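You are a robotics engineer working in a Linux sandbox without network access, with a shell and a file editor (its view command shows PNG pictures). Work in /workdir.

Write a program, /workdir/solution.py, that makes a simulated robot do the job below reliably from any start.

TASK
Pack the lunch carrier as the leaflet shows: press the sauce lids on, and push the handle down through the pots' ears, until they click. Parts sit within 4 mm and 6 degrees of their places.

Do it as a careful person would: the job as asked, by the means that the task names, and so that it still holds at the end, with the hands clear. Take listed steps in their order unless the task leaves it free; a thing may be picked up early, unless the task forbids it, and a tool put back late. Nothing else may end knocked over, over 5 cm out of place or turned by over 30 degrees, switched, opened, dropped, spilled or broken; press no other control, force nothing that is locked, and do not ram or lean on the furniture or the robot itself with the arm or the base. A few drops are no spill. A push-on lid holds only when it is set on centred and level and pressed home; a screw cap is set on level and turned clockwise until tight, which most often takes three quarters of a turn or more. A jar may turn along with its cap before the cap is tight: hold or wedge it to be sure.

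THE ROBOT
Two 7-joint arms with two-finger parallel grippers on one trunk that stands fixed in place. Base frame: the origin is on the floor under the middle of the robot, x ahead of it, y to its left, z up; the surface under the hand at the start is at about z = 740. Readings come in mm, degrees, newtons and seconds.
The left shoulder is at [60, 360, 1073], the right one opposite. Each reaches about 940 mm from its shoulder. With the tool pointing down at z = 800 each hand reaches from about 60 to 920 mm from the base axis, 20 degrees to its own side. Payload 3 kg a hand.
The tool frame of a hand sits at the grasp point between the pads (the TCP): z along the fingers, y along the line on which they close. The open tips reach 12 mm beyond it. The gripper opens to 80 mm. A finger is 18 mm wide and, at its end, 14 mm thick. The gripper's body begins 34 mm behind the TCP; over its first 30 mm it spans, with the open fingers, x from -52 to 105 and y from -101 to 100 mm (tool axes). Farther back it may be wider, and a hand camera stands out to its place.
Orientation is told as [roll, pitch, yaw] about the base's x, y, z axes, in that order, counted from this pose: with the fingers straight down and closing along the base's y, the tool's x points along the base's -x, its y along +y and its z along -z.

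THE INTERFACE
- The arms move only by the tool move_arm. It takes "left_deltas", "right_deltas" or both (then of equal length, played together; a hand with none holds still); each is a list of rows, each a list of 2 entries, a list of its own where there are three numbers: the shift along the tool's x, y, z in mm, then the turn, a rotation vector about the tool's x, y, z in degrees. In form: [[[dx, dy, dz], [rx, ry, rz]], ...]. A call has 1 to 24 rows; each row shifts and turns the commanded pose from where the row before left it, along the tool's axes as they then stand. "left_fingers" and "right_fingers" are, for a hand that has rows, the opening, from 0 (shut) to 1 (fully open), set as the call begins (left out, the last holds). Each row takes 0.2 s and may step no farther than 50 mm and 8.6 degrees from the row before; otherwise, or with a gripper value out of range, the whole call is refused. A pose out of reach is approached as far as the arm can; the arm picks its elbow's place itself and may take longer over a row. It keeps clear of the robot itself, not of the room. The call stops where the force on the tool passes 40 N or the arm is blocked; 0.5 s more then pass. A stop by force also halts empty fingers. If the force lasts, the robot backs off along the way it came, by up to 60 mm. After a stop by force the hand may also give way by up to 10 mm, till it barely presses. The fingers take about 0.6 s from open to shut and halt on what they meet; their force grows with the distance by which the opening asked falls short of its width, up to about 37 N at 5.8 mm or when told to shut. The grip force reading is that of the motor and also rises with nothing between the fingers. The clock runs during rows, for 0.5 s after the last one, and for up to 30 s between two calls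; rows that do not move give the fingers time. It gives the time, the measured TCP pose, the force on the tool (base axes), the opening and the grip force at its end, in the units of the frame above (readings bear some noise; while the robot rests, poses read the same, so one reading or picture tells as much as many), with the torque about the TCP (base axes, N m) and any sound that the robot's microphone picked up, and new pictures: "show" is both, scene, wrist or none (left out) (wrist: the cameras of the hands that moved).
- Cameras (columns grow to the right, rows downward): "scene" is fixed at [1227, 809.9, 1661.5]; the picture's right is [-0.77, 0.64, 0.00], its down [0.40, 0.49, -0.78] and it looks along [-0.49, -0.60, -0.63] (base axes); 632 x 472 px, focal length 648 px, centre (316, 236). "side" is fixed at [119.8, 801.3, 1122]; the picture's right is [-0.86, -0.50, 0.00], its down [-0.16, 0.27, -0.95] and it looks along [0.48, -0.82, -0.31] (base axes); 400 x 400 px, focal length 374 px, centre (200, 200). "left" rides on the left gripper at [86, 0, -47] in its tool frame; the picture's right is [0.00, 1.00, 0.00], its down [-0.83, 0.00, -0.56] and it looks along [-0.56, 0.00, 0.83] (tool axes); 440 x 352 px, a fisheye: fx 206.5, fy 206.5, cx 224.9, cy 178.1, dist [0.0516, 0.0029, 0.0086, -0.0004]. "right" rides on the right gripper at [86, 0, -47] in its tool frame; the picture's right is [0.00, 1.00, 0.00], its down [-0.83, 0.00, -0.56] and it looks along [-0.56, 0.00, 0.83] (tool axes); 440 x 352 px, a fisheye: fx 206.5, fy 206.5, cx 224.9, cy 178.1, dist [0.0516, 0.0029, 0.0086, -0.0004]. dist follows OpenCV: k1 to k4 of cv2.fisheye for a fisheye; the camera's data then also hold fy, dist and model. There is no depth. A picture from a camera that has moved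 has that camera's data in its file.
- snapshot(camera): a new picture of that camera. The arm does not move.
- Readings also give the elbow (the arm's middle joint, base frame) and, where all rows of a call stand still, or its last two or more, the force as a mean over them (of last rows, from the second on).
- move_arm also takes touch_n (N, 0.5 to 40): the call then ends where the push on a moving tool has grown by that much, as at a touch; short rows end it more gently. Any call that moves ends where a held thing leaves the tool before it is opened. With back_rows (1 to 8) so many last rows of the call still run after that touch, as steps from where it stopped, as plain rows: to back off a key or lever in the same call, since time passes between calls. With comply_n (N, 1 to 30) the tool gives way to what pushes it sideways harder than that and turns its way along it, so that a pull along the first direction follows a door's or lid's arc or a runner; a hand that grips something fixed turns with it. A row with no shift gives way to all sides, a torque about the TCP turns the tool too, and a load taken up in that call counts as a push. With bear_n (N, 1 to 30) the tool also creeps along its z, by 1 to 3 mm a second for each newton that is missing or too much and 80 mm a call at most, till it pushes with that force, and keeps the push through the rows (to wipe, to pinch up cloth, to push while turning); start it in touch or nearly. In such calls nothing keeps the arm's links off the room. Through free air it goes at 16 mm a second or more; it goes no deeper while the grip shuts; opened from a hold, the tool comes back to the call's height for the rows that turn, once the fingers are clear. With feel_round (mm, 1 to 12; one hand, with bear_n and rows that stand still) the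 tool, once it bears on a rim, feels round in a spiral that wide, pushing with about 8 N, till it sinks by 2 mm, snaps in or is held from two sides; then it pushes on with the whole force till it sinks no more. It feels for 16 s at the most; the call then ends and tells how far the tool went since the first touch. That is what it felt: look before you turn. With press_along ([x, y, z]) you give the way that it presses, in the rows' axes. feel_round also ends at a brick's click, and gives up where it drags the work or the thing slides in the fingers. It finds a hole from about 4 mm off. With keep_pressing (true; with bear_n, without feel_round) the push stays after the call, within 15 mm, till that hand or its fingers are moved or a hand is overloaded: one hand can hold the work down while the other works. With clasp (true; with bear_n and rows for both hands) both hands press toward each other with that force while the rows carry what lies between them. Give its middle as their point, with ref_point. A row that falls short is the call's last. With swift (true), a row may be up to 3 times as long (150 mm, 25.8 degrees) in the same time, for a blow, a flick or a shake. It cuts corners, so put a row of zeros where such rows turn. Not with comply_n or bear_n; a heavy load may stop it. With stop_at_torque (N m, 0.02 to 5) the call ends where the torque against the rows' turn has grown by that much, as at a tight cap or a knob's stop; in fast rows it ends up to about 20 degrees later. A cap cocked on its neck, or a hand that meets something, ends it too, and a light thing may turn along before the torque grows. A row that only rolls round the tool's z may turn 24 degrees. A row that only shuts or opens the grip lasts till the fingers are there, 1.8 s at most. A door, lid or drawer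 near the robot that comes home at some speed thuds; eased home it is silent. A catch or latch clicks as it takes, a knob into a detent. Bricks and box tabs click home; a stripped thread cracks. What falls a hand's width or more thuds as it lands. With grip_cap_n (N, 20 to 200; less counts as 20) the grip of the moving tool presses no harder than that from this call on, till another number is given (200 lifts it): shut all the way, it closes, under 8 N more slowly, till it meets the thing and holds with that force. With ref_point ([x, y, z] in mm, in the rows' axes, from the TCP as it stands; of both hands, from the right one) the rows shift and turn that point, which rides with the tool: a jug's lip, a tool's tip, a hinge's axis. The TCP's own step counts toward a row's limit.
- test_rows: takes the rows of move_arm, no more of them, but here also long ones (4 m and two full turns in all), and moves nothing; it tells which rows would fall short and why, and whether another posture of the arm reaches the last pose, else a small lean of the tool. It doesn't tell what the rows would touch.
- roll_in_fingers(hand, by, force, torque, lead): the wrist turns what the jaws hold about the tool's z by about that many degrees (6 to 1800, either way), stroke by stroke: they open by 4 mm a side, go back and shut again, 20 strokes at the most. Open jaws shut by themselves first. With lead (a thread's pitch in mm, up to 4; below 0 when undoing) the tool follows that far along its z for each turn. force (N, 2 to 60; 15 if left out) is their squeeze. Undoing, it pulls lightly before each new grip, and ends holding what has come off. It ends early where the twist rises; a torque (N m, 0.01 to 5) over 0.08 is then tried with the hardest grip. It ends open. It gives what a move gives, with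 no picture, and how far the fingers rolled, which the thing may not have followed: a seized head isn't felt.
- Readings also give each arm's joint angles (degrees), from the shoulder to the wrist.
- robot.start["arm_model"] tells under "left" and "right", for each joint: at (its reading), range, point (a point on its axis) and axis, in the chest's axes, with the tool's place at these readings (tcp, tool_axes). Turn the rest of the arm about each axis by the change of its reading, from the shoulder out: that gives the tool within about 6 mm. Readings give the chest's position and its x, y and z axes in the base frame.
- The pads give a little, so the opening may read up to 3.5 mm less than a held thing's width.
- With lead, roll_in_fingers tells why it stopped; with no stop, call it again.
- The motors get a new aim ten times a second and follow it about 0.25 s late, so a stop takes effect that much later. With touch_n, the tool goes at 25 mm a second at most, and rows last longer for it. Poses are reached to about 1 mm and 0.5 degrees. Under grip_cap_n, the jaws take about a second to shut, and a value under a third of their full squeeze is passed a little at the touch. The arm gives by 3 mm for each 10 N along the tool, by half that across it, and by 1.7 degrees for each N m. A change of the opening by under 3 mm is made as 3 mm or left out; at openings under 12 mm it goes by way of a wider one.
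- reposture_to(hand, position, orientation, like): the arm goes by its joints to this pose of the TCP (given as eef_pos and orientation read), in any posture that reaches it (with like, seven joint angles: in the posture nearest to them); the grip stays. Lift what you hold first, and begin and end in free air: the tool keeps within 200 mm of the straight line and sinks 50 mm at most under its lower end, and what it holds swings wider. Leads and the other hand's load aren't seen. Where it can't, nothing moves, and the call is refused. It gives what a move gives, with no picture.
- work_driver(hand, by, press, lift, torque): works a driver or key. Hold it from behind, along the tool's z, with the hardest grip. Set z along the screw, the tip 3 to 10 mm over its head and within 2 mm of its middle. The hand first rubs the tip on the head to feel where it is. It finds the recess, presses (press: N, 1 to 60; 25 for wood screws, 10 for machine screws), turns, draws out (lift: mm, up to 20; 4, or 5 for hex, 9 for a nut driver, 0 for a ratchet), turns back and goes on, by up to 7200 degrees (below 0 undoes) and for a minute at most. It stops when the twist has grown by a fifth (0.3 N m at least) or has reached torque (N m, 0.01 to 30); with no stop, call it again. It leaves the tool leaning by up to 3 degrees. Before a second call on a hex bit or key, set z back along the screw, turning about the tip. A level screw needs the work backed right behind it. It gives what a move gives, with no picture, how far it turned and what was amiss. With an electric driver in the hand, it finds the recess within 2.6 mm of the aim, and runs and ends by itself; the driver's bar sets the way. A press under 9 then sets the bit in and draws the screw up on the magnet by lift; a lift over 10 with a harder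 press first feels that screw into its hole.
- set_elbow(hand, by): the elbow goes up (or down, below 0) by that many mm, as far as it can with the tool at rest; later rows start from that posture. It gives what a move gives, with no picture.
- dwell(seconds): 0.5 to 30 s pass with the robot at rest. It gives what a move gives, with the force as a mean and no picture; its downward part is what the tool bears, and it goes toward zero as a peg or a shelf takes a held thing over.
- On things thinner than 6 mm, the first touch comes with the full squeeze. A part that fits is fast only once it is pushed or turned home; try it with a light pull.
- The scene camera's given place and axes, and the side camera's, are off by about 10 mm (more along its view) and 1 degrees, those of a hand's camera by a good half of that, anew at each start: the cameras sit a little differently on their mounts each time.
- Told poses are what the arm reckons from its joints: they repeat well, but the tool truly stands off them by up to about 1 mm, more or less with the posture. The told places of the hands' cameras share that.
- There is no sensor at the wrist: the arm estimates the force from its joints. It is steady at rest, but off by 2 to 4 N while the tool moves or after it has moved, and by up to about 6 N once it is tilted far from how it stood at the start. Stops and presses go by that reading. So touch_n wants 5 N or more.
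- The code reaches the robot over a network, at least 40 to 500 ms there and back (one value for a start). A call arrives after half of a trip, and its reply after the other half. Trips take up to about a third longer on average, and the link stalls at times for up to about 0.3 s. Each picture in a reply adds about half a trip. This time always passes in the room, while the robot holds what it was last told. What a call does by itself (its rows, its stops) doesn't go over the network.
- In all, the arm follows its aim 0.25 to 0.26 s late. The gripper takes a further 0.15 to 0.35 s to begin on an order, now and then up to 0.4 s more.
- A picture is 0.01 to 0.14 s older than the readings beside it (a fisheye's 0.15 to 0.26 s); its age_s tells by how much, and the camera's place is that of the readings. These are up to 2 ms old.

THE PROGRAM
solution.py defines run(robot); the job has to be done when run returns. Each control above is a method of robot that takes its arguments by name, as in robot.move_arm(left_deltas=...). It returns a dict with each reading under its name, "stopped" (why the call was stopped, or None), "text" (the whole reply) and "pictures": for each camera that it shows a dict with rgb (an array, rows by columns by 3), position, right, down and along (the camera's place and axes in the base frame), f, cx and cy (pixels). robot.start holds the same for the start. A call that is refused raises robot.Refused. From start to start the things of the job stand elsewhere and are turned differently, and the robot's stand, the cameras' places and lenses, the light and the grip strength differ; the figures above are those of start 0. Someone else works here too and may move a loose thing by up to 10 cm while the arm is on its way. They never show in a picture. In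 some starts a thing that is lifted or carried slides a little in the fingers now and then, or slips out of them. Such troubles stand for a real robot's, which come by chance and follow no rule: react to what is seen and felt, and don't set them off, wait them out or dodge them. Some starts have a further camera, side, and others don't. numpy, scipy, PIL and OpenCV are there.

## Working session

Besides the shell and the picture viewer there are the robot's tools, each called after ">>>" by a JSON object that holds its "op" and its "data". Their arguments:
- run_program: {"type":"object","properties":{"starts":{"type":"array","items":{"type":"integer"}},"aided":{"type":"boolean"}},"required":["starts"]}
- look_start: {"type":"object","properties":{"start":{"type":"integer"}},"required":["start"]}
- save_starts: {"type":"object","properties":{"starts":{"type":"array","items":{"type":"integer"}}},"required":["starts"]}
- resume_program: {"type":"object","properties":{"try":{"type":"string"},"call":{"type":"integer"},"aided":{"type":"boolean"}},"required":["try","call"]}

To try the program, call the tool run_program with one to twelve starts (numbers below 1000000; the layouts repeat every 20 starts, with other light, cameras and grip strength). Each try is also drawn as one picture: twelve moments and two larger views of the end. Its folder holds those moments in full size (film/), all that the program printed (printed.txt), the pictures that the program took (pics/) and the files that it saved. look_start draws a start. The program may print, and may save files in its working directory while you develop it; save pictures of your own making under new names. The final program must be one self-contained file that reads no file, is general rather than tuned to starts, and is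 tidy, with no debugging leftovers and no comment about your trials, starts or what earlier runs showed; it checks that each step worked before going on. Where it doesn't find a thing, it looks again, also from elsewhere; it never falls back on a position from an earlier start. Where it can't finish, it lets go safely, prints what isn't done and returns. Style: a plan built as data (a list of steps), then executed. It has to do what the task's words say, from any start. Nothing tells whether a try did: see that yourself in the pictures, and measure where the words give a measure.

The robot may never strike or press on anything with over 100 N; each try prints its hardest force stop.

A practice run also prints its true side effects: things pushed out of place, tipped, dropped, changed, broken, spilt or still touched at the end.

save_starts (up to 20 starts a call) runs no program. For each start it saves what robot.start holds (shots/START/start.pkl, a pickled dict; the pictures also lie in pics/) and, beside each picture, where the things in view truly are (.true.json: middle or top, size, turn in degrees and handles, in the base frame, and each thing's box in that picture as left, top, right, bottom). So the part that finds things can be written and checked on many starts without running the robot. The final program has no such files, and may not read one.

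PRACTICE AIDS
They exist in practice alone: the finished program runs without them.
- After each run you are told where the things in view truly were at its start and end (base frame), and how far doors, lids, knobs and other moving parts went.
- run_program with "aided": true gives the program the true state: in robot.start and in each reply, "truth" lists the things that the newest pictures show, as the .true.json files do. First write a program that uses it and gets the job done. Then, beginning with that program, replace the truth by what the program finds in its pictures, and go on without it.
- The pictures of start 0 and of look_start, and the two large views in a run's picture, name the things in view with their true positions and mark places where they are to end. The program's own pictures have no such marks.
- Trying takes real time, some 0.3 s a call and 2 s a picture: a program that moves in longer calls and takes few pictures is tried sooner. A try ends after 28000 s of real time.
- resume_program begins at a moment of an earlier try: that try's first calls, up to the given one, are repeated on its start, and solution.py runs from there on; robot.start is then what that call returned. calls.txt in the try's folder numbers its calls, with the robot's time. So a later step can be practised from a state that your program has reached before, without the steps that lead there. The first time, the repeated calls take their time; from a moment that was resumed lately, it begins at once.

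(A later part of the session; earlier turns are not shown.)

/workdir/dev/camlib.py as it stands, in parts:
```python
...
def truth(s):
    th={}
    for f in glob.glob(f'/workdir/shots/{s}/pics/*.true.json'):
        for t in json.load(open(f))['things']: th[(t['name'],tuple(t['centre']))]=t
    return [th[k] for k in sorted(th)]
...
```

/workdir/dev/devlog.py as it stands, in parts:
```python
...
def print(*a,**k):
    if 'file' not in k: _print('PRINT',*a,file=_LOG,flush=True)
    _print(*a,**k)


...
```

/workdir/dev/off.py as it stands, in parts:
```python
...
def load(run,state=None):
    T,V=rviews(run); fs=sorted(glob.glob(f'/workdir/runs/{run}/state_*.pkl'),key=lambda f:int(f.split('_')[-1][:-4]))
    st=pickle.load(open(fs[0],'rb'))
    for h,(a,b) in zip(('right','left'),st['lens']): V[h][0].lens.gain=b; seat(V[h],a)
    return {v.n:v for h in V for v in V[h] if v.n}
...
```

>>> {"op": "run_program", "data": {"starts": [700,702,704,707,708,709,710,711,713,715,717,719], "aided": true}}

```text
start 700: the program ran to its end; ended at 879 s after 429 calls; force stops 0; side effects: none; picture: runs/027_start700/film.png
truly, at the start (base frame, mm): blue carrier pot middle [640.0, -50.0, 773.0], turned -90.0 degrees; yellow carrier pot middle [683.0, 125.0, 773.0], turned -90.0 degrees; green carrier pot middle [522.0, 125.0, 773.0], turned -90.0 degrees; red carrier lid middle [727.0, 352.0, 763.0], turned 135.0 degrees; boiled potato middle [747.0, -168.0, 764.0], turned 87.0 degrees; corn cob slice middle [560.0, -175.0, 761.0], turned -90.0 degrees; boiled potato middle [821.0, -339.0, 756.0], turned 177.0 degrees; corn cob slice middle [738.0, -222.0, 761.0], turned 3.0 degrees; boiled potato middle [647.0, -175.0, 764.0], turned 10.0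 degrees; corn cob slice middle [488.0, -175.0, 761.0], turned -90.0 degrees; boiled potato middle [468.0, -329.0, 764.0], turned 87.0 degrees; corn cob slice middle [488.0, -243.0, 761.0], turned -90.0 degrees; chilli sauce cup middle [560.0, 335.0, 762.0], turned -90.0 degrees; chilli sauce cup middle [560.0, 260.0, 762.0], turned -90.0 degrees; sauce cup lid middle [492.0, 397.0, 749.0], turned 92.0 degrees; sauce cup lid middle [449.0, 247.0, 752.0], turned -78.0 degrees
truly, at the end (base frame, mm): blue carrier pot middle [640.0, -50.0, 773.0], turned -90.0 degrees; yellow carrier pot middle [640.0, -51.0, 818.0], turned -90.0 degrees; green carrier pot middle [641.0, -51.0, 863.0], turned -90.0 degrees; red carrier lid middle [641.0, -51.0, 898.0], turned 106.0 degrees; boiled potato middle [612.0, -24.0, 771.0], turned -173.0 degrees; corn cob slice middle [613.0, -24.0, 811.0], turned 15.0 degrees; boiled potato middle [666.0, -23.0, 769.0], turned -162.0 degrees; corn cob slice middle [667.0, -78.0, 811.0], turned 19.0 degrees; boiled potato middle [613.0, -78.0, 769.0], turned 100.0 degrees; corn cob slice middle [667.0, -23.0, 811.0], turned -105.0 degrees; boiled potato middle [666.0, -77.0, 769.0], turned 178.0 degrees; corn cob slice middle [613.0, -78.0, 811.0], turned -134.0 degrees; chilli sauce cup middle [638.0, -21.0, 857.0], turned -106.0 degrees; chilli sauce cup middle [640.0, -81.0, 857.0], turned -135.0 degrees; sauce cup lid middle [638.0, -21.0, 870.0], turned 89.0 degrees; sauce cup lid middle [640.0, -81.0, 870.0], turned -124.0 degrees
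a potato into each quarter of the blue pot: the right hand did not arrive: stopped in row 4 (right hand): the held thing left the tool; the commanded pose is now the measured one
a potato into each quarter of the blue pot: the right hand did not arrive: stopped in row 5 (right hand): the held thing left the tool; the commanded pose is now the measured one
The lunch carrier is packed.

start 702: the program ran to its end; ended at 745 s after 375 calls; force stops 0; side effects: none; picture: runs/027_start702/film.png
truly, at the start (base frame, mm): blue carrier pot middle [678.0, -46.0, 773.0], turned 178.0 degrees; yellow carrier pot middle [682.0, 124.0, 773.0], turned -90.0 degrees; green carrier pot middle [521.0, 124.0, 773.0], turned -90.0 degrees; red carrier lid middle [752.0, 321.0, 763.0], turned 107.0 degrees; boiled potato middle [536.0, -275.0, 764.0], turned 166.0 degrees; corn cob slice middle [647.0, -204.0, 761.0], turned 160.0 degrees; boiled potato middle [717.0, -245.0, 764.0], turned -40.0 degrees; corn cob slice middle [633.0, -279.0, 761.0], turned 178.0 degrees; boiled potato middle [528.0, -55.0, 764.0], turned -2.0 degrees; corn cob slice middle [481.0, -220.0, 761.0], turned 91.0 degrees; boiled potato middle [818.0, -301.0, 756.0], turned -87.0 degrees; corn cob slice middle [763.0, -373.0, 759.0], turned 21.0 degrees; chilli sauce cup middle [560.0, 334.0, 762.0], turned -90.0 degrees; chilli sauce cup middle [549.0, 268.0, 762.0], turned 86.0 degrees; sauce cup lid middle [456.0, 371.0, 751.0], turned 2.0 degrees; sauce cup lid middle [464.0, 242.0, 752.0], turned -178.0 degrees
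truly, at the end (base frame, mm): blue carrier pot middle [678.0, -46.0, 773.0], turned 178.0 degrees; yellow carrier pot middle [679.0, -47.0, 818.0], turned 178.0 degrees; green carrier pot middle [680.0, -47.0, 863.0], turned 177.0 degrees; red carrier lid middle [682.0, -46.0, 898.0], turned 74.0 degrees; boiled potato middle [708.0, -19.0, 769.0], turned 118.0 degrees; corn cob slice middle [707.0, -21.0, 811.0], turned 158.0 degrees; boiled potato middle [653.0, -18.0, 769.0], turned 78.0 degrees; corn cob slice middle [652.0, -19.0, 811.0], turned -140.0 degrees; boiled potato middle [704.0, -74.0, 769.0], turned 10.0 degrees; corn cob slice middle [704.0, -74.0, 811.0], turned 133.0 degrees; boiled potato middle [651.0, -72.0, 769.0], turned 135.0 degrees; corn cob slice middle [652.0, -72.0, 811.0], turned -89.0 degrees; chilli sauce cup middle [711.0, -47.0, 857.0], turned 175.0 degrees; chilli sauce cup middle [648.0, -46.0, 857.0], turned 162.0 degrees; sauce cup lid middle [711.0, -47.0, 870.0], turned 44.0 degrees; sauce cup lid middle [648.0, -46.0, 870.0], turned -91.0 degrees
The lunch carrier is packed.

start 704: the program ran to its end; ended at 659 s after 346 calls; force stops 0; side effects: none; picture: runs/027_start704/film.png
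truly, at the start (base frame, mm): blue carrier pot middle [640.0, -150.0, 773.0], turned -90.0 degrees; yellow carrier pot middle [683.0, 25.0, 773.0], turned -90.0 degrees; green carrier pot middle [486.0, -11.0, 773.0], turned 92.0 degrees; red carrier lid middle [699.0, 295.0, 762.0], turned 2.0 degrees; boiled potato middle [718.0, -276.0, 764.0], turned -90.0 degrees; corn cob slice middle [559.0, -323.0, 761.0], turned 151.0 degrees; boiled potato middle [779.0, -449.0, 756.0], turned 172.0 degrees; corn cob slice middle [472.0, -399.0, 761.0], turned -17.0 degrees; boiled potato middle [647.0, -275.0, 764.0], turned 10.0 degrees; corn cob slice middle [475.0, -253.0, 761.0], turned 77.0 degrees; boiled potato middle [706.0, -362.0, 764.0], turned -116.0 degrees; corn cob slice middle [640.0, -358.0, 761.0], turned -59.0 degrees; chilli sauce cup middle [560.0, 235.0, 762.0], turned -90.0 degrees; chilli sauce cup middle [560.0, 160.0, 762.0], turned -90.0 degrees; sauce cup lid middle [480.0, 275.0, 752.0], turned -134.0 degrees; sauce cup lid middle [485.0, 160.0, 752.0], turned -90.0 degrees
truly, at the end (base frame, mm): blue carrier pot middle [640.0, -150.0, 773.0], turned -90.0 degrees; yellow carrier pot middle [640.0, -151.0, 818.0], turned -90.0 degrees; green carrier pot middle [641.0, -150.0, 863.0], turned 90.0 degrees; red carrier lid middle [640.0, -150.0, 898.0], turned -73.0 degrees; boiled potato middle [613.0, -177.0, 769.0], turned -164.0 degrees; corn cob slice middle [668.0, -124.0, 811.0], turned 167.0 degrees; boiled potato middle [668.0, -178.0, 769.0], turned -53.0 degrees; corn cob slice middle [667.0, -178.0, 811.0], turned 118.0 degrees; corn cob slice middle [612.0, -124.0, 811.0], turned 167.0 degrees; boiled potato middle [612.0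, -122.0, 769.0], turned -11.0 degrees; corn cob slice middle [615.0, -178.0, 811.0], turned -104.0 degrees; chilli sauce cup middle [642.0, -180.0, 857.0], turned -180.0 degrees; chilli sauce cup middle [641.0, -121.0, 857.0], turned -45.0 degrees; sauce cup lid middle [642.0, -180.0, 870.0], turned -103.0 degrees; sauce cup lid middle [641.0, -121.0, 870.0], turned -105.0 degrees; carrier handle middle [640.0, -150.0, 862.0], turned -91.0 degrees
The lunch carrier is packed.

start 707: the program ran to its end; ended at 756 s after 387 calls; force stops 1, the hardest at 40 N; side effects: none; picture: runs/027_start707/film.png
truly, at the start (base frame, mm): blue carrier pot middle [640.0, -50.0, 773.0], turned -90.0 degrees; yellow carrier pot middle [683.0, 125.0, 773.0], turned -90.0 degrees; green carrier pot middle [474.0, 105.0, 773.0], turned -100.0 degrees; red carrier lid middle [694.0, 331.0, 763.0], turned -160.0 degrees; boiled potato middle [746.0, -219.0, 764.0], turned 153.0 degrees; corn cob slice middle [560.0, -175.0, 761.0], turned -90.0 degrees; boiled potato middle [776.0, -390.0, 757.0], turned -25.0 degrees; corn cob slice middle [560.0, -243.0, 761.0], turned -90.0 degrees; boiled potato middle [647.0, -175.0, 764.0], turned 10.0 degrees; corn cob slice middle [462.0, -144.0, 761.0], turned -42.0 degrees; boiled potato middle [646.0, -242.0, 764.0], turned 60.0 degrees; corn cob slice middle [460.0, -306.0, 761.0], turned -98.0 degrees; chilli sauce cup middle [476.0, 399.0, 754.0], turned 2.0 degrees; chilli sauce cup middle [568.0, 293.0, 762.0], turned -19.0 degrees; sauce cup lid middle [485.0, 335.0, 752.0], turned -90.0 degrees; sauce cup lid middle [485.0, 260.0, 752.0], turned -90.0 degrees
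truly, at the end (base frame, mm): blue carrier pot middle [640.0, -50.0, 773.0], turned -90.0 degrees; yellow carrier pot middle [641.0, -49.0, 818.0], turned -90.0 degrees; green carrier pot middle [640.0, -49.0, 863.0], turned -90.0 degrees; red carrier lid middle [641.0, -48.0, 898.0], turned 170.0 degrees; boiled potato middle [614.0, -76.0, 769.0], turned 62.0 degrees; corn cob slice middle [669.0, -78.0, 811.0], turned 16.0 degrees; boiled potato middle [666.0, -77.0, 769.0], turned 111.0 degrees; corn cob slice middle [614.0, -77.0, 811.0], turned -135.0 degrees; boiled potato middle [668.0, -22.0, 769.0], turned -36.0 degrees; corn cob slice middle [613.0, -22.0, 811.0], turned 33.0 degrees; boiled potato middle [611.0, -22.0, 769.0], turned 150.0 degrees; corn cob slice middle [667.0, -22.0, 811.0], turned -83.0 degrees; chilli sauce cup middle [640.0, -20.0, 857.0], turned -13.0 degrees; chilli sauce cup middle [640.0, -80.0, 857.0], turned -78.0 degrees; sauce cup lid middle [640.0, -20.0, 870.0], turned -147.0 degrees; sauce cup lid middle [640.0, -80.0, 870.0], turned -105.0 degrees
a corn slice into each quarter of the yellow pot: the corn slice can't be made out from near
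The lunch carrier is packed.

start 708: the program ran to its end; ended at 695 s after 362 calls; force stops 0; side effects: none; picture: runs/027_start708/film.png
truly, at the start (base frame, mm): blue carrier pot middle [642.0, -269.0, 773.0], turned -90.0 degrees; yellow carrier pot middle [684.0, -94.0, 773.0], turned -90.0 degrees; green carrier pot middle [523.0, -95.0, 773.0], turned -90.0 degrees; red carrier lid middle [733.0, 157.0, 763.0], turned -47.0 degrees; boiled potato middle [785.0, -578.0, 756.0], turned 69.0 degrees; corn cob slice middle [563.0, -394.0, 761.0], turned -90.0 degrees; boiled potato middle [698.0, -479.0, 764.0], turned 116.0 degrees; corn cob slice middle [727.0, -392.0, 761.0], turned 64.0 degrees; boiled potato middle [531.0, -239.0, 764.0], turned 81.0 degrees; corn cob slice middle [491.0, -395.0, 761.0], turned -90.0 degrees; boiled potato middle [631.0, -466.0, 764.0], turned 39.0 degrees; corn cob slice middle [473.0, -504.0, 761.0], turned 179.0 degrees; chilli sauce cup middle [559.0, 116.0, 762.0], turned -90.0 degrees; chilli sauce cup middle [560.0, 41.0, 762.0], turned -90.0 degrees; sauce cup lid middle [477.0, 179.0, 749.0], turned 42.0 degrees; sauce cup lid middle [484.0, 86.0, 752.0], turned 132.0 degrees
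truly, at the end (base frame, mm): blue carrier pot middle [643.0, -269.0, 773.0], turned -90.0 degrees; yellow carrier pot middle [643.0, -268.0, 818.0], turned -89.0 degrees; green carrier pot middle [643.0, -270.0, 863.0], turned -90.0 degrees; red carrier lid middle [643.0, -269.0, 898.0], turned -108.0 degrees; boiled potato middle [614.0, -241.0, 769.0], turned -171.0 degrees; corn cob slice middle [615.0, -242.0, 811.0], turned 17.0 degrees; boiled potato middle [615.0, -294.0, 769.0], turned 71.0 degrees; boiled potato middle [670.0, -240.0, 769.0], turned 97.0 degrees; corn cob slice middle [671.0, -241.0, 811.0], turned -74.0 degrees; boiled potato middle [672.0, -295.0, 769.0], turned -6.0 degrees; corn cob slice middle [617.0, -296.0, 811.0], turned -135.0 degrees; chilli sauce cup middle [643.0, -299.0, 857.0], turned -164.0 degrees; chilli sauce cup middle [643.0, -241.0, 857.0], turned -60.0 degrees; sauce cup lid middle [643.0, -299.0, 870.0], turned 59.0 degrees; sauce cup lid middle [643.0, -241.0, 870.0], turned 132.0 degrees; carrier handle middle [643.0, -269.0, 862.0], turned -90.0 degrees
The lunch carrier is packed.

start 709: the program ran to its end; ended at 907 s after 385 calls; force stops 0; side effects: none; picture: runs/027_start709/film.png
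truly, at the start (base frame, mm): blue carrier pot middle [606.0, -58.0, 773.0], turned -170.0 degrees; yellow carrier pot middle [683.0, 125.0, 773.0], turned -90.0 degrees; green carrier pot middle [522.0, 125.0, 773.0], turned -90.0 degrees; red carrier lid middle [755.0, 330.0, 763.0], turned 67.0 degrees; boiled potato middle [825.0, -345.0, 757.0], turned 170.0 degrees; corn cob slice middle [560.0, -175.0, 761.0], turned -90.0 degrees; boiled potato middle [674.0, -245.0, 764.0], turned -86.0 degrees; corn cob slice middle [751.0, -178.0, 761.0], turned -25.0 degrees; boiled potato middle [647.0, -175.0, 764.0], turned 10.0 degrees; corn cob slice middle [475.0, -174.0, 761.0], turned -157.0 degrees; boiled potato middle [598.0, -249.0, 764.0], turned 11.0 degrees; corn cob slice middle [540.0, -235.0, 761.0], turned 2.0 degrees; chilli sauce cup middle [560.0, 335.0, 762.0], turned -90.0 degrees; chilli sauce cup middle [573.0, 273.0, 762.0], turned -78.0 degrees; sauce cup lid middle [454.0, 397.0, 749.0], turned 85.0 degrees; sauce cup lid middle [475.0, 259.0, 752.0], turned -145.0 degrees
truly, at the end (base frame, mm): blue carrier pot middle [606.0, -59.0, 773.0], turned -170.0 degrees; yellow carrier pot middle [606.0, -59.0, 818.0], turned -170.0 degrees; green carrier pot middle [606.0, -60.0, 863.0], turned -170.0 degrees; red carrier lid middle [606.0, -59.0, 898.0], turned 33.0 degrees; boiled potato middle [585.0, -90.0, 770.0], turned 30.0 degrees; corn cob slice middle [574.0, -37.0, 811.0], turned -19.0 degrees; boiled potato middle [637.0, -80.0, 769.0], turned -46.0 degrees; corn cob slice middle [585.0, -90.0, 811.0], turned -104.0 degrees; corn cob slice middle [628.0, -26.0, 811.0], turned -146.0 degrees; boiled potato middle [627.0,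 -26.0, 769.0], turned -32.0 degrees; corn cob slice middle [637.0, -80.0, 811.0], turned 58.0 degrees; chilli sauce cup middle [635.0, -54.0, 857.0], turned 176.0 degrees; chilli sauce cup middle [577.0, -65.0, 857.0], turned 23.0 degrees; sauce cup lid middle [577.0, -65.0, 870.0], turned -10.0 degrees; sauce cup lid middle [635.0, -54.0, 870.0], turned 136.0 degrees; carrier handle middle [606.0, -59.0, 862.0], turned 11.0 degrees
a potato into each quarter of the blue pot: the fingers met something on their way to the potato
The lunch carrier is packed.

start 710: the program ran to its end; ended at 707 s after 362 calls; force stops 0; side effects: none; picture: runs/027_start710/film.png
truly, at the start (base frame, mm): blue carrier pot middle [640.0, -200.0, 773.0], turned -90.0 degrees; yellow carrier pot middle [683.0, -25.0, 773.0], turned -90.0 degrees; green carrier pot middle [522.0, -25.0, 773.0], turned -90.0 degrees; red carrier lid middle [679.0, 193.0, 763.0], turned 164.0 degrees; boiled potato middle [747.0, -292.0, 764.0], turned 57.0 degrees; corn cob slice middle [602.0, -405.0, 761.0], turned 102.0 degrees; boiled potato middle [669.0, -358.0, 764.0], turned -1.0 degrees; corn cob slice middle [755.0, -525.0, 761.0], turned -168.0 degrees; boiled potato middle [583.0, -323.0, 764.0], turned -37.0 degrees; corn cob slice middle [469.0, -458.0, 761.0], turned -6.0 degrees; boiled potato middle [485.0, -298.0, 764.0], turned 9.0 degrees; corn cob slice middle [488.0, -366.0, 761.0], turned -21.0 degrees; chilli sauce cup middle [560.0, 185.0, 762.0], turned -90.0 degrees; chilli sauce cup middle [560.0, 110.0, 762.0], turned -90.0 degrees; sauce cup lid middle [478.0, 234.0, 751.0], turned 72.0 degrees; sauce cup lid middle [468.0, 148.0, 752.0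], turned -66.0 degrees
truly, at the end (base frame, mm): blue carrier pot middle [641.0, -200.0, 773.0], turned -90.0 degrees; yellow carrier pot middle [641.0, -200.0, 818.0], turned -90.0 degrees; green carrier pot middle [643.0, -200.0, 863.0], turned -90.0 degrees; red carrier lid middle [644.0, -199.0, 898.0], turned 103.0 degrees; boiled potato middle [612.0, -173.0, 769.0], turned 87.0 degrees; corn cob slice middle [669.0, -172.0, 811.0], turned 88.0 degrees; boiled potato middle [615.0, -227.0, 769.0], turned -46.0 degrees; corn cob slice middle [668.0, -226.0, 811.0], turned -138.0 degrees; boiled potato middle [670.0, -173.0, 769.0], turned -52.0 degrees; corn cob slice middle [615.0, -227.0, 811.0], turned 40.0 degrees; boiled potato middle [668.0, -227.0, 769.0], turned 84.0 degrees; corn cob slice middle [614.0, -174.0, 811.0], turned 86.0 degrees; chilli sauce cup middle [643.0, -229.0, 857.0], turned -179.0 degrees; chilli sauce cup middle [642.0, -170.0, 857.0], turned -60.0 degrees; sauce cup lid middle [643.0, -229.0, 870.0], turned 92.0 degrees; sauce cup lid middle [642.0, -170.0, 870.0], turned -80.0 degrees
The lunch carrier is packed.

start 711: the program ran to its end; ended at 699 s after 350 calls; force stops 0; side effects: none; picture: runs/027_start711/film.png
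truly, at the start (base frame, mm): blue carrier pot middle [640.0, -200.0, 773.0], turned -90.0 degrees; yellow carrier pot middle [683.0, -25.0, 773.0], turned -90.0 degrees; green carrier pot middle [522.0, -25.0, 773.0], turned -90.0 degrees; red carrier lid middle [754.0, 202.0, 763.0], turned -117.0 degrees; boiled potato middle [818.0, -463.0, 756.0], turned -31.0 degrees; corn cob slice middle [576.0, -355.0, 761.0], turned -82.0 degrees; boiled potato middle [582.0, -419.0, 764.0], turned -62.0 degrees; corn cob slice middle [470.0, -511.0, 761.0], turned -129.0 degrees; boiled potato middle [647.0, -325.0, 764.0], turned 10.0 degrees; corn cob slice middle [488.0, -325.0, 761.0], turned -90.0 degrees; boiled potato middle [646.0, -393.0, 764.0], turned 60.0 degrees; corn cob slice middle [461.0, -433.0, 761.0], turned 103.0 degrees; chilli sauce cup middle [560.0, 185.0, 762.0], turned -90.0 degrees; chilli sauce cup middle [560.0, 110.0, 762.0], turned -90.0 degrees; sauce cup lid middle [485.0, 185.0, 752.0], turned -90.0 degrees; sauce cup lid middle [485.0, 110.0, 752.0], turned -90.0 degrees
truly, at the end (base frame, mm): blue carrier pot middle [640.0, -200.0, 773.0], turned -90.0 degrees; yellow carrier pot middle [641.0, -200.0, 818.0], turned -90.0 degrees; green carrier pot middle [640.0, -201.0, 863.0], turned -91.0 degrees; red carrier lid middle [641.0, -200.0, 898.0], turned -177.0 degrees; boiled potato middle [666.0, -229.0, 769.0], turned -76.0 degrees; corn cob slice middle [668.0, -173.0, 811.0], turned -82.0 degrees; boiled potato middle [612.0, -173.0, 769.0], turned -2.0 degrees; corn cob slice middle [668.0, -227.0, 811.0], turned -39.0 degrees; corn cob slice middle [614.0, -174.0, 811.0], turned 15.0 degrees; boiled potato middle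 [669.0, -172.0, 769.0], turned 45.0 degrees; corn cob slice middle [614.0, -227.0, 811.0], turned 59.0 degrees; chilli sauce cup middle [639.0, -231.0, 857.0], turned -178.0 degrees; chilli sauce cup middle [640.0, -172.0, 857.0], turned -46.0 degrees; sauce cup lid middle [639.0, -231.0, 870.0], turned -93.0 degrees; sauce cup lid middle [640.0, -172.0, 870.0], turned -106.0 degrees; carrier handle middle [640.0, -200.0, 862.0], turned -91.0 degrees
The lunch carrier is packed.

start 713: the program ran to its end; ended at 751 s after 368 calls; force stops 0; side effects: none; picture: runs/027_start713/film.png
truly, at the start (base frame, mm): blue carrier pot middle [640.0, -150.0, 773.0], turned -90.0 degrees; yellow carrier pot middle [683.0, 25.0, 773.0], turned -90.0 degrees; green carrier pot middle [522.0, 25.0, 773.0], turned -90.0 degrees; red carrier lid middle [773.0, 209.0, 762.0], turned -29.0 degrees; boiled potato middle [828.0, -447.0, 758.0], turned -169.0 degrees; corn cob slice middle [470.0, -429.0, 761.0], turned -4.0 degrees; boiled potato middle [736.0, -310.0, 764.0], turned -128.0 degrees; corn cob slice middle [558.0, -320.0, 761.0], turned -123.0 degrees; boiled potato middle [647.0, -275.0, 764.0], turned 10.0 degrees; corn cob slice middle [496.0, -245.0, 761.0], turned 53.0 degrees; boiled potato middle [646.0, -343.0, 764.0], turned 60.0 degrees; corn cob slice middle [474.0, -340.0, 761.0], turned -143.0 degrees; chilli sauce cup middle [564.0, 289.0, 759.0], turned -22.0 degrees; chilli sauce cup middle [560.0, 160.0, 762.0], turned -90.0 degrees; sauce cup lid middle [468.0, 277.0, 752.0], turned 80.0 degrees; sauce cup lid middle [478.0, 176.0, 752.0], turned 140.0 degrees
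truly, at the end (base frame, mm): blue carrier pot middle [640.0, -150.0, 773.0], turned -90.0 degrees; yellow carrier pot middle [640.0, -150.0, 818.0], turned -90.0 degrees; green carrier pot middle [640.0, -151.0, 863.0], turned -90.0 degrees; red carrier lid middle [642.0, -150.0, 898.0], turned -29.0 degrees; boiled potato middle [666.0, -176.0, 771.0], turned 115.0 degrees; corn cob slice middle [667.0, -178.0, 811.0], turned 101.0 degrees; boiled potato middle [614.0, -178.0, 769.0], turned -58.0 degrees; corn cob slice middle [667.0, -123.0, 811.0], turned -122.0 degrees; boiled potato middle [669.0, -123.0, 769.0], turned -35.0 degrees; corn cob slice middle [613.0, -124.0, 811.0], turned 158.0 degrees; boiled potato middle [613.0, -122.0, 769.0], turned 150.0 degrees; corn cob slice middle [613.0, -178.0, 811.0], turned -157.0 degrees; chilli sauce cup middle [641.0, -182.0, 857.0], turned -127.0 degrees; chilli sauce cup middle [640.0, -120.0, 857.0], turned -47.0 degrees; sauce cup lid middle [640.0, -120.0, 870.0], turned 63.0 degrees; sauce cup lid middle [641.0, -182.0, 870.0], turned 140.0 degrees
a potato into each quarter of the blue pot: the fingers missed the potato
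The lunch carrier is packed.

start 715: the program ran to its end; ended at 797 s after 389 calls; force stops 0; side effects: none; picture: runs/027_start715/film.png
truly, at the start (base frame, mm): blue carrier pot middle [640.0, -50.0, 773.0], turned -90.0 degrees; yellow carrier pot middle [683.0, 125.0, 773.0], turned -90.0 degrees; green carrier pot middle [522.0, 125.0, 773.0], turned -90.0 degrees; red carrier lid middle [748.0, 370.0, 763.0], turned -25.0 degrees; boiled potato middle [718.0, -176.0, 764.0], turned -90.0 degrees; corn cob slice middle [554.0, -279.0, 761.0], turned -92.0 degrees; boiled potato middle [718.0, -244.0, 764.0], turned -40.0 degrees; corn cob slice middle [771.0, -336.0, 757.0], turned -61.0 degrees; boiled potato middle [620.0, -170.0, 764.0], turned -59.0 degrees; corn cob slice middle [488.0, -175.0, 761.0], turned -90.0 degrees; boiled potato middle [646.0, -243.0, 764.0], turned 60.0 degrees; corn cob slice middle [488.0, -243.0, 761.0], turned -90.0 degrees; chilli sauce cup middle [566.0, 393.0, 758.0], turned -6.0 degrees; chilli sauce cup middle [555.0, 301.0, 762.0], turned -161.0 degrees; sauce cup lid middle [495.0, 396.0, 749.0], turned -169.0 degrees; sauce cup lid middle [440.0, 262.0, 752.0], turned -125.0 degrees
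truly, at the end (base frame, mm): blue carrier pot middle [640.0, -50.0, 773.0], turned -90.0 degrees; yellow carrier pot middle [640.0, -50.0, 818.0], turned -90.0 degrees; green carrier pot middle [640.0, -51.0, 863.0], turned -90.0 degrees; red carrier lid middle [642.0, -51.0, 898.0], turned -55.0 degrees; boiled potato middle [613.0, -78.0, 769.0], turned 180.0 degrees; corn cob slice middle [613.0, -77.0, 811.0], turned -137.0 degrees; boiled potato middle [667.0, -78.0, 769.0], turned -24.0 degrees; corn cob slice middle [668.0, -78.0, 811.0], turned -105.0 degrees; boiled potato middle [668.0, -23.0, 769.0], turned -37.0 degrees; corn cob slice middle [613.0, -24.0, 811.0], turned -30.0 degrees; boiled potato middle [611.0, -22.0, 769.0], turned 150.0 degrees; corn cob slice middle [668.0, -24.0, 811.0], turned -75.0 degrees; chilli sauce cup middle [641.0, -80.0, 857.0], turned -111.0 degrees; chilli sauce cup middle [640.0, -22.0, 857.0], turned -176.0 degrees; sauce cup lid middle [640.0, -22.0, 870.0], turned -169.0 degrees; sauce cup lid middle [641.0, -80.0, 870.0], turned 144.0 degrees
a potato into each quarter of the blue pot: the fingers missed the potato
The lunch carrier is packed.

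start 717: the program ran to its end; ended at 842 s after 413 calls; force stops 0; side effects: none; picture: runs/027_start717/film.png
truly, at the start (base frame, mm): blue carrier pot middle [587.0, -205.0, 773.0], turned -172.0 degrees; yellow carrier pot middle [684.0, -20.0, 773.0], turned -90.0 degrees; green carrier pot middle [490.0, -24.0, 773.0], turned -92.0 degrees; red carrier lid middle [739.0, 199.0, 763.0], turned 61.0 degrees; boiled potato middle [745.0, -312.0, 764.0], turned -22.0 degrees; corn cob slice middle [516.0, -395.0, 761.0], turned -146.0 degrees; boiled potato middle [741.0, -376.0, 764.0], turned -113.0 degrees; corn cob slice middle [477.0, -499.0, 761.0], turned 176.0 degrees; boiled potato middle [649.0, -321.0, 764.0], turned 10.0 degrees; corn cob slice middle [571.0, -327.0, 761.0], turned 130.0 degrees; boiled potato middle [623.0, -411.0, 764.0], turned -160.0 degrees; corn cob slice middle [777.0, -489.0, 757.0], turned -168.0 degrees; chilli sauce cup middle [551.0, 231.0, 762.0], turned -61.0 degrees; chilli sauce cup middle [560.0, 114.0, 762.0], turned -90.0 degrees; sauce cup lid middle [461.0, 215.0, 752.0], turned 60.0 degrees; sauce cup lid middle [485.0, 113.0, 752.0], turned -90.0 degrees
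truly, at the end (base frame, mm): blue carrier pot middle [587.0, -205.0, 773.0], turned -172.0 degrees; yellow carrier pot middle [588.0, -205.0, 818.0], turned -172.0 degrees; green carrier pot middle [587.0, -207.0, 863.0], turned -172.0 degrees; red carrier lid middle [589.0, -207.0, 898.0], turned 25.0 degrees; boiled potato middle [565.0, -236.0, 769.0], turned -89.0 degrees; corn cob slice middle [611.0, -174.0, 811.0], turned -122.0 degrees; boiled potato middle [557.0, -183.0, 769.0], turned -15.0 degrees; corn cob slice middle [556.0, -182.0, 811.0], turned -55.0 degrees; boiled potato middle [618.0, -229.0, 769.0], turned -102.0 degrees; corn cob slice middle [619.0, -229.0, 811.0], turned 18.0 degrees; boiled potato middle [610.0, -174.0, 769.0], turned 178.0 degrees; corn cob slice middle [566.0, -236.0, 811.0], turned 80.0 degrees; chilli sauce cup middle [616.0, -202.0, 857.0], turned -143.0 degrees; chilli sauce cup middle [558.0, -211.0, 857.0], turned 129.0 degrees; sauce cup lid middle [616.0, -202.0, 870.0], turned -37.0 degrees; sauce cup lid middle [558.0, -211.0, 870.0], turned -174.0 degrees
a potato into each quarter of the blue pot: the right hand did not arrive: stopped in row 23 (right hand): the held thing left the tool; the commanded pose is now the measured one
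a sauce cup into each ring of the green pot: the right hand did not arrive: stopped in row 6 (right hand): the held thing left the tool; the commanded pose is now the measured one
a lid pressed onto each sauce cup: the right hand did not arrive: stopped in row 14 (right hand): the held thing left the tool; the commanded pose is now the measured one
The lunch carrier is packed.

start 719: the program ran to its end; ended at 842 s after 439 calls; force stops 1, the hardest at 40 N; side effects: none; picture: runs/027_start719/film.png
truly, at the start (base frame, mm): blue carrier pot middle [640.0, -250.0, 773.0], turned -90.0 degrees; yellow carrier pot middle [683.0, -75.0, 773.0], turned -90.0 degrees; green carrier pot middle [522.0, -75.0, 773.0], turned -90.0 degrees; red carrier lid middle [696.0, 196.0, 762.0], turned 49.0 degrees; boiled potato middle [720.0, -472.0, 764.0], turned 163.0 degrees; corn cob slice middle [560.0, -375.0, 761.0], turned -90.0 degrees; boiled potato middle [851.0, -534.0, 756.0], turned 130.0 degrees; corn cob slice middle [560.0, -443.0, 761.0], turned -90.0 degrees; boiled potato middle [647.0, -375.0, 764.0], turned 10.0 degrees; corn cob slice middle [480.0, -390.0, 761.0], turned 34.0 degrees; boiled potato middle [715.0, -391.0, 764.0], turned -56.0 degrees; corn cob slice middle [620.0, -439.0, 761.0], turned 6.0 degrees; chilli sauce cup middle [557.0, 162.0, 762.0], turned -113.0 degrees; chilli sauce cup middle [682.0, 44.0, 762.0], turned 101.0 degrees; sauce cup lid middle [477.0, 147.0, 752.0], turned -134.0 degrees; sauce cup lid middle [430.0, 50.0, 750.0], turned -152.0 degrees
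truly, at the end (base frame, mm): blue carrier pot middle [644.0, -250.0, 773.0], turned -91.0 degrees; yellow carrier pot middle [643.0, -250.0, 818.0], turned -91.0 degrees; green carrier pot middle [643.0, -251.0, 863.0], turned -91.0 degrees; red carrier lid middle [643.0, -250.0, 898.0], turned -25.0 degrees; boiled potato middle [671.0, -278.0, 769.0], turned -165.0 degrees; corn cob slice middle [617.0, -223.0, 811.0], turned -16.0 degrees; boiled potato middle [618.0, -223.0, 769.0], turned -33.0 degrees; corn cob slice middle [616.0, -277.0, 811.0], turned -61.0 degrees; boiled potato middle [671.0, -224.0, 772.0], turned 140.0 degrees; corn cob slice middle [670.0, -223.0, 811.0], turned 49.0 degrees; boiled potato middle [612.0, -277.0, 769.0], turned -147.0 degrees; corn cob slice middle [669.0, -277.0, 811.0], turned 66.0 degrees; chilli sauce cup middle [644.0, -280.0, 857.0], turned 171.0 degrees; chilli sauce cup middle [644.0, -221.0, 857.0], turned 145.0 degrees; sauce cup lid middle [644.0, -221.0, 870.0], turned -132.0 degrees; sauce cup lid middle [644.0, -280.0, 870.0], turned 117.0 degrees
a potato into each quarter of the blue pot: the right hand did not arrive: stopped in row 9 (right hand): the held thing left the tool; the commanded pose is now the measured one
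the red lid onto the green pot: the right hand did not arrive: stopped in row 6 (right hand): the held thing left the tool; the commanded pose is now the measured one
The lunch carrier is packed.
```

```bash
cd /workdir/dev; for s in 707 719; do echo == $s; n=$(grep -n 'force' ../runs/027_start$s/log.txt | grep '   #' | grep -v touch_n | head -1 | cut -d: -f1); sed -n "$((n-9)),$((n+6))p" ../runs/027_start$s/log.txt | sed 's/  */ /g' | cut -c1-250; done
```

```text
== 707
THREAD True calls 4 is [640.6 -50.2 943.8]y90.5t0.1
 #367 r t718 n5 {'fingers': 0.17} [633.2, -122.8, 922.4] [0.0, -54.9, 0.5] F [1.1, 0.1, -2.6] g 13.4 0.0 J [ -41 40 67 128 -130 47 118]
 #368 r t720 n7 [596.3, -123.6, 948.0] [0.0, -54.9, 0.5] F [0.3, 0.7, -3.3] g 13.4 0.1 J [ -53 47 82 137 -129 56 112]
 #369 r t725 n22 {'fingers': 0.5} [641.2, -51.2, 992.2] [0.0, 0.0, 90.0] F [0.5, -2.2, -1.2] g 40.6 0.1
 #370 r t727 n6 [642.0, -51.0, 955.0] [-0.1, 0.0, 89.9] F [0.3, -1.6, -0.8] g 40.6 0.1
 #371 r t728 n2 {'touch_n': 7} [641.8, -51.2, 947.4] [-0.1, 0.0, 89.9] F [0.1, -1.0, -0.6] g 40.6 0.0
 #372 r t730 n5 {'grip_cap_n': 200, 'fingers': 0.0} [641.9, -51.2, 947.5] [-0.1, 0.0, 89.9] F [0.3, -1.0, -0.5] g 13.9 44.8
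TAG press
 #373 r t731 n5 {'bear_n': 6} [642.1, -51.0, 947.4] [-0.1, 0.0, 89.9] F [-0.3, -1.6, 5.5] g 13.9 45.3
 #374 r t733 n7 {'bear_n': 24} [640.7, -51.3, 946.2] [-0.3, 0.1, 89.9] F [0.5, -2.3, -0.4] g 13.9 45.1 stops so far: 1, the hardest at 40 N stopped in row 4 (right hand): the force on the tool passed its limit at 40 N (the readings are from after the
 #375 r t734 n4 {'bear_n': 6} [641.7, -50.7, 945.8] [-0.1, 0.0, 90.0] F [-2.3, -4.2, 5.7] g 13.9 44.8 stops so far: 1, the hardest at 40 N
PRESS False z 945.8
 #376 r t735 n3 [642.0, -49.2, 949.0] [-0.1, 0.5, 89.9] F [-0.1, -4.7, -2.9] g 13.9 45.6 stops so far: 1, the hardest at 40 N
TAG press
 #377 r t737 n5 {'bear_n': 6} [642.5, -48.7, 946.4] [0.0, 0.1, 90.0] F [-1.3, -6.4, 6.3] g 13.9 44.4 stops so far: 1, the hardest at 40 N
 #378 r t739 n7 {'bear_n': 24} [641.6, -49.7, 945.9] [-0.3, -0.2, 90.0] F [-0.4, -8.4, 23.5] g 13.9 45.4 stops so far: 1, the hardest at 40 N
== 719
 #326 r t616 n8 {'touch_n': 7} [428.3, 50.7, 756.9] [0.2, 12.9, -179.8] F [-1.6, 1.8, 1.3] g 60.5 0.0
 #327 r t618 n5 {'grip_cap_n': 20.0, 'fingers': 0.0} [428.3, 50.7, 756.9] [0.1, 12.9, -179.9] F [-0.4, 1.1, 1.5] g 50.3 17.5
 #328 r t620 n6 [428.6, 50.2, 781.8] [0.2, 12.9, -179.9] F [-1.9, 0.7, 0.7] g 50.3 17.6
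TOOK True sauce lid[431.5 50.2 744.2]y-180.0t13.0 | true-est [ 0.5 -0.2 26.4] tilt 13
TAG aside [480. 61. 748.]y90.0t0.0
 #329 r t624 n16 [480.0, 60.4, 806.0] [-0.1, -0.1, 90.1] F [-3.3, 1.5, -0.4] g 50.3 17.4
 #330 r t625 n2 [479.9, 60.8, 781.9] [-0.2, -0.1, 90.1] F [-1.9, 0.2, 1.2] g 50.3 17.6
 #331 r t627 n9 {'touch_n': 7} [480.1, 61.0, 760.5] [-0.1, -0.1, 90.2] F [-0.9, 0.7, 5.2] g 50.3 16.9
LOWER short -0.6 end [480. 61. 748.]y90.0t0.0 is [480.1 60.7 747.4]y90.0t0.0
 #332 r t628 n5 {'fingers': 0.68} [480.2, 60.9, 760.6] [0.0, 0.0, 90.2] F [-2.5, 0.7, 2.4] g 58.5 0.2 stops so far: 1, the hardest at 40 N stopped in row 2 (right hand): the force on the tool passed its limit at 40 N (the readings are from after the 
 #333 r t630 n7 [480.4, 60.8, 806.3] [0.0, -0.1, 90.2] F [-0.1, 1.6, 0.8] g 58.5 0.0 stops so far: 1, the hardest at 40 N
STATE 333
TAG take right cost 24 sauce lid[480.1 60.7 748. ]y90.0t0.0 pick [480.1 60.7 760.8]rpy[ 0. 0. 90.] put [ 644.3 -279.2 879.9]rpy[-0. -0. 90.]
 #334 r t632 n6 {'fingers': 0.76} [480.5, 60.7, 890.9] [0.0, -0.1, 90.2] F [-0.3, 1.8, 0.9] g 61.4 0.0 stops so far: 1, the hardest at 40 N
 #335 r t633 n1 {'show': 'wrist'} [480.3, 60.8, 890.6] [0.0, -0.1, 90.2] F [-0.4, 1.8, 0.8] g 61.4 0.1 stops so far: 1, the hardest at 40 N
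 #336 r t634 n6 [480.5, 60.3, 800.4] [0.0, -0.1, 90.2] F [-3.4, 1.9, 1.7] g 61.4 0.1 stops so far: 1, the hardest at 40 N
```

```bash
cd /workdir/dev; cat > x_pt.py <<'E'
import pickle,glob,sys,numpy as np
def replies(run):
    f=open(run+'/replies.pkl','rb')
    while True:
        try: yield pickle.load(f)
        except EOFError: return
if __name__=='__main__':
  for run in sorted(glob.glob(f'/workdir/runs/{sys.argv[1]}_*')):
    R=[r for *_,r in replies(run) if r.get('truth')]
    a=[(t['centre'][2],t['tilt']) for t in R[0]['truth'] if 'potato' in t['name']]
    for r in R:
        if any('yellow' in t['name'] and t['centre'][2]>800 for t in r['truth']): break
        last=r
    b=[(t['centre'][2],t['tilt']) for t in last['truth'] if 'potato' in t['name']]
    print(run[-3:],a,'->',b)
  print([t for t in R[0]['truth'] if 'potato' in t['name']][0])
E
python3 x_pt.py 027
```

```text
700 [(764.0, 0), (756.0, 180), (764.0, 0), (764.0, 0)] -> [(771.0, 130), (769.0, 180), (769.0, 0), (769.0, 0)]
702 [(764.0, 0), (764.0, 0), (764.0, 0), (756.0, 0)] -> [(769.0, 0), (769.0, 0), (769.0, 0), (769.0, 0)]
704 [(764.0, 0), (756.0, 0), (764.0, 0), (764.0, 0)] -> [(769.0, 0), (769.0, 0), (769.0, 0), (769.0, 0)]
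707 [(764.0, 0), (757.0, 3), (764.0, 0), (764.0, 0)] -> [(769.0, 0), (769.0, 0), (769.0, 0), (769.0, 0)]
708 [(756.0, 0), (764.0, 0), (764.0, 0), (764.0, 0)] -> [(769.0, 0), (769.0, 0), (769.0, 0), (769.0, 0)]
709 [(757.0, 162), (764.0, 0), (764.0, 0), (764.0, 0)] -> [(770.0, 162), (769.0, 0), (769.0, 0), (769.0, 0)]
710 [(764.0, 0), (764.0, 0), (764.0, 0), (764.0, 0)] -> [(769.0, 0), (769.0, 0), (769.0, 0), (769.0, 0)]
711 [(756.0, 180), (764.0, 0), (764.0, 0), (764.0, 0)] -> [(769.0, 180), (769.0, 0), (769.0, 0), (769.0, 0)]
713 [(758.0, 130), (764.0, 0), (764.0, 0), (764.0, 0)] -> [(771.0, 130), (769.0, 0), (769.0, 0), (769.0, 0)]
715 [(764.0, 0), (764.0, 0), (764.0, 0), (764.0, 0)] -> [(769.0, 0), (769.0, 0), (769.0, 0), (769.0, 0)]
717 [(764.0, 0), (764.0, 0), (764.0, 0), (764.0, 0)] -> [(769.0, 0), (769.0, 0), (769.0, 0), (769.0, 0)]
719 [(764.0, 0), (756.0, 0), (764.0, 0), (764.0, 0)] -> [(769.0, 0), (769.0, 0), (772.0, 64), (769.0, 0)]
{'name': 'boiled potato', 'centre': [720.0, -472.0, 764.0], 'size': [38.0, 39.0, 33.0], 'yaw': 163.0, 'tilt': 0, 'foot_top_z': [748.0, 781.0]}
```

```bash
cd /workdir/dev; python3 - <<'E'
import camlib
for s in range(20):
    T=camlib.truth(s)
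    print(s,[(t['tilt'],t['centre'][2],t['size']) for t in T if 'potato' in t['name'] and t['tilt']], '| corn',[(t['tilt']) for t in T if 'corn' in t['name'] and t['tilt']])
print({tuple(t['size']) for s in range(20) for t in camlib.truth(s) if 'potato' in t['name'] and not t['tilt']})
E
for r in 022 023 025 026; do python3 x_pt.py $r | grep -v name | sed 's/\.0//g; s/(76[49], 0)/-/g' | awk -F'->' '{ if ($2 ~ /[0-9]/) print }'; done; ls /workdir/v | head -80 | tr '\n' ' '
```

```text
0 [(180, 756.0, [38.0, 39.0, 33.0])] | corn []
1 [(180, 756.0, [38.0, 39.0, 33.0])] | corn []
2 [] | corn [29]
3 [] | corn []
4 [] | corn []
5 [] | corn []
6 [] | corn []
7 [(3, 757.0, [38.0, 39.0, 33.0])] | corn []
8 [] | corn []
9 [(162, 757.0, [38.0, 39.0, 33.0])] | corn []
10 [] | corn []
11 [(180, 756.0, [38.0, 39.0, 33.0])] | corn []
12 [] | corn []
13 [(130, 758.0, [38.0, 39.0, 33.0])] | corn []
14 [] | corn []
15 [] | corn [18]
16 [] | corn []
17 [] | corn [17]
18 [(130, 757.0, [38.0, 39.0, 33.0])] | corn []
19 [] | corn []
{(38.0, 39.0, 33.0)}
301 [(756, 180), -, -, -] -> [(769, 180), -, -, -]
310 [-, -, -, -] -> [-, -, -, (771, 104)]
311 [(756, 180), -, -, -] -> [(769, 180), -, -, -]
313 [(758, 130), -, -, -] -> [(771, 130), -, -, -]
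400 [-, (756, 180), -, -] -> [-, (769, 180), -, -]
409 [(757, 162), -, -, -] -> [(769, 180), -, -, -]
413 [(758, 130), -, -, -] -> [(771, 130), -, -, -]
416 [-, -, -, -] -> [-, -, (771, 86), (771, 104)]
418 [(757, 130), -, -, -] -> [(770, 130), -, -, -]
500 [-, (756, 180), -, -] -> [-, (769, 180), -, -]
501 [(756, 180), -, -, -] -> [(769, 180), -, -, -]
509 [(757, 162), -, -, -] -> [(770, 162), -, -, -]
601 [(756, 180), -, -, -] -> [(769, 180), -, -, -]
606 [-, -, -, -] -> [-, -, -, (790, 0)]
607 [-, (757, 3), -, -] -> [(771, 30), -, -, -]
611 [(756, 180), -, -, -] -> [(769, 180), -, -, -]
613 [(758, 130), -, -, -] -> [(771, 130), -, (770, 162), -]
618 [(757, 130), -, -, -] -> [(770, 130), -, -, -]
a.png a017.png a022.png all_left.png all_right.png b.png leaf.png s0_left.png s0_right.png s0_scene.png s0_side.png scenes0.png scenes1.png scenes2.png scenes3.png truth.txt 
```

```bash
cd /workdir/dev; n=$(grep -n 'TAG press' ../runs/027_start707/log.txt | sed -n 3p | cut -d: -f1); sed -n "$((n-14)),\$p" ../runs/027_start707/log.txt | sed 's/  */ /g; s/stops so far: 1, the hardest at 40 N//' | cut -c1-190 | head -40
```

```text
HOLD handle slide 0.0 agree 0.84 used False
FOLLOW True red lid[640.9 -49.8 882.9]y-74.8t0.1 moved [ 0.2 -0.9] 0.0 agree 0.74 | true-est [ 0. 0.8 -0.4] tilt 0
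 #363 r t706 n11 [632.4, -123.8, 1078.4] [0.5, -55.0, 0.1] F [0.9, 0.3, -4.0] g 2.4 45.5 J [ 43 2 -24 126 -94 15 106]
 #364 r t707 n2 [632.1, -123.5, 1053.7] [0.4, -55.0, 0.2] F [-0.1, 1.1, -3.0] g 2.4 45.2 J [ 43 4 -23 126 -101 15 114]
 #365 r t713 n24 {'touch_n': 7} [633.0, -123.2, 966.3] [-0.2, -54.9, 0.6] F [1.0, 0.7, -3.7] g 2.4 44.6 J [ -40 28 66 128 -122 38 118]
 #366 r t716 n13 {'touch_n': 7} [633.2, -122.8, 922.4] [0.0, -54.9, 0.5] F [0.9, 0.0, -1.2] g 2.4 45.4 J [ -41 40 67 128 -130 47 118] stopped in row 13 (right hand): the force on the tool ch
LOWER short -0.4 end [641.5 -50.7 944.3]y90.2t0.1 is [640.6 -50.2 943.8]y90.5t0.1
THREAD True calls 4 is [640.6 -50.2 943.8]y90.5t0.1
 #367 r t718 n5 {'fingers': 0.17} [633.2, -122.8, 922.4] [0.0, -54.9, 0.5] F [1.1, 0.1, -2.6] g 13.4 0.0 J [ -41 40 67 128 -130 47 118]
 #368 r t720 n7 [596.3, -123.6, 948.0] [0.0, -54.9, 0.5] F [0.3, 0.7, -3.3] g 13.4 0.1 J [ -53 47 82 137 -129 56 112]
 #369 r t725 n22 {'fingers': 0.5} [641.2, -51.2, 992.2] [0.0, 0.0, 90.0] F [0.5, -2.2, -1.2] g 40.6 0.1
 #370 r t727 n6 [642.0, -51.0, 955.0] [-0.1, 0.0, 89.9] F [0.3, -1.6, -0.8] g 40.6 0.1
 #371 r t728 n2 {'touch_n': 7} [641.8, -51.2, 947.4] [-0.1, 0.0, 89.9] F [0.1, -1.0, -0.6] g 40.6 0.0
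 #372 r t730 n5 {'grip_cap_n': 200, 'fingers': 0.0} [641.9, -51.2, 947.5] [-0.1, 0.0, 89.9] F [0.3, -1.0, -0.5] g 13.9 44.8
TAG press
 #373 r t731 n5 {'bear_n': 6} [642.1, -51.0, 947.4] [-0.1, 0.0, 89.9] F [-0.3, -1.6, 5.5] g 13.9 45.3
 #374 r t733 n7 {'bear_n': 24} [640.7, -51.3, 946.2] [-0.3, 0.1, 89.9] F [0.5, -2.3, -0.4] g 13.9 45.1  stopped in row 4 (right hand): the force on the tool passed its limit at 40 N (the rea
 #375 r t734 n4 {'bear_n': 6} [641.7, -50.7, 945.8] [-0.1, 0.0, 90.0] F [-2.3, -4.2, 5.7] g 13.9 44.8 
PRESS False z 945.8
 #376 r t735 n3 [642.0, -49.2, 949.0] [-0.1, 0.5, 89.9] F [-0.1, -4.7, -2.9] g 13.9 45.6 
TAG press
 #377 r t737 n5 {'bear_n': 6} [642.5, -48.7, 946.4] [0.0, 0.1, 90.0] F [-1.3, -6.4, 6.3] g 13.9 44.4 
 #378 r t739 n7 {'bear_n': 24} [641.6, -49.7, 945.9] [-0.3, -0.2, 90.0] F [-0.4, -8.4, 23.5] g 13.9 45.4 
 #379 r t740 n4 {'bear_n': 6} [642.0, -49.3, 946.1] [-0.1, -0.2, 90.0] F [0.2, -6.4, 5.8] g 13.9 44.8 
PRESS False z 946.1
 #380 r t742 n4 [640.9, -52.0, 948.5] [0.2, -0.8, 90.5] F [-0.1, 0.7, -3.8] g 13.9 45.1 
TAG press
 #381 r t743 n5 {'bear_n': 6} [640.4, -51.4, 947.4] [-0.1, -0.7, 90.4] F [-2.0, -0.6, 6.2] g 13.9 45.4 
 #382 r t745 n7 {'bear_n': 24} [639.7, -51.4, 946.3] [-0.1, -0.7, 90.5] F [-2.6, -0.6, 23.4] g 13.9 44.8 heard: snap 
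 #383 r t747 n4 {'bear_n': 6} [639.8, -51.4, 946.3] [-0.1, -0.7, 90.5] F [-2.7, 0.7, 5.7] g 13.9 44.5 
PRESS True z 946.3
 #384 r t749 n5 {'fingers': 0.5} [639.7, -51.5, 946.3] [-0.1, -0.7, 90.5] F [-0.6, -0.4, -2.1] g 39.8 0.1 
 #385 r t751 n8 [640.5, -52.6, 1002.3] [0.3, 0.0, 90.5] F [0.1, -1.7, -0.9] g 39.8 0.1 
PRINT The lunch carrier is packed.
 #386 r t755 n16 [480.9, -520.4, 1039.3] [0.2, 0.0, 0.2] F [0.6, -1.3, -0.6] g 39.8 0.1 
 #387 l t756 n1 [480.7, 519.9, 1039.4] [0.1, 0.0, 0.0] F [-1.2, -1.3, 0.4] g 28.6 0.1 
cpu 27.3
```

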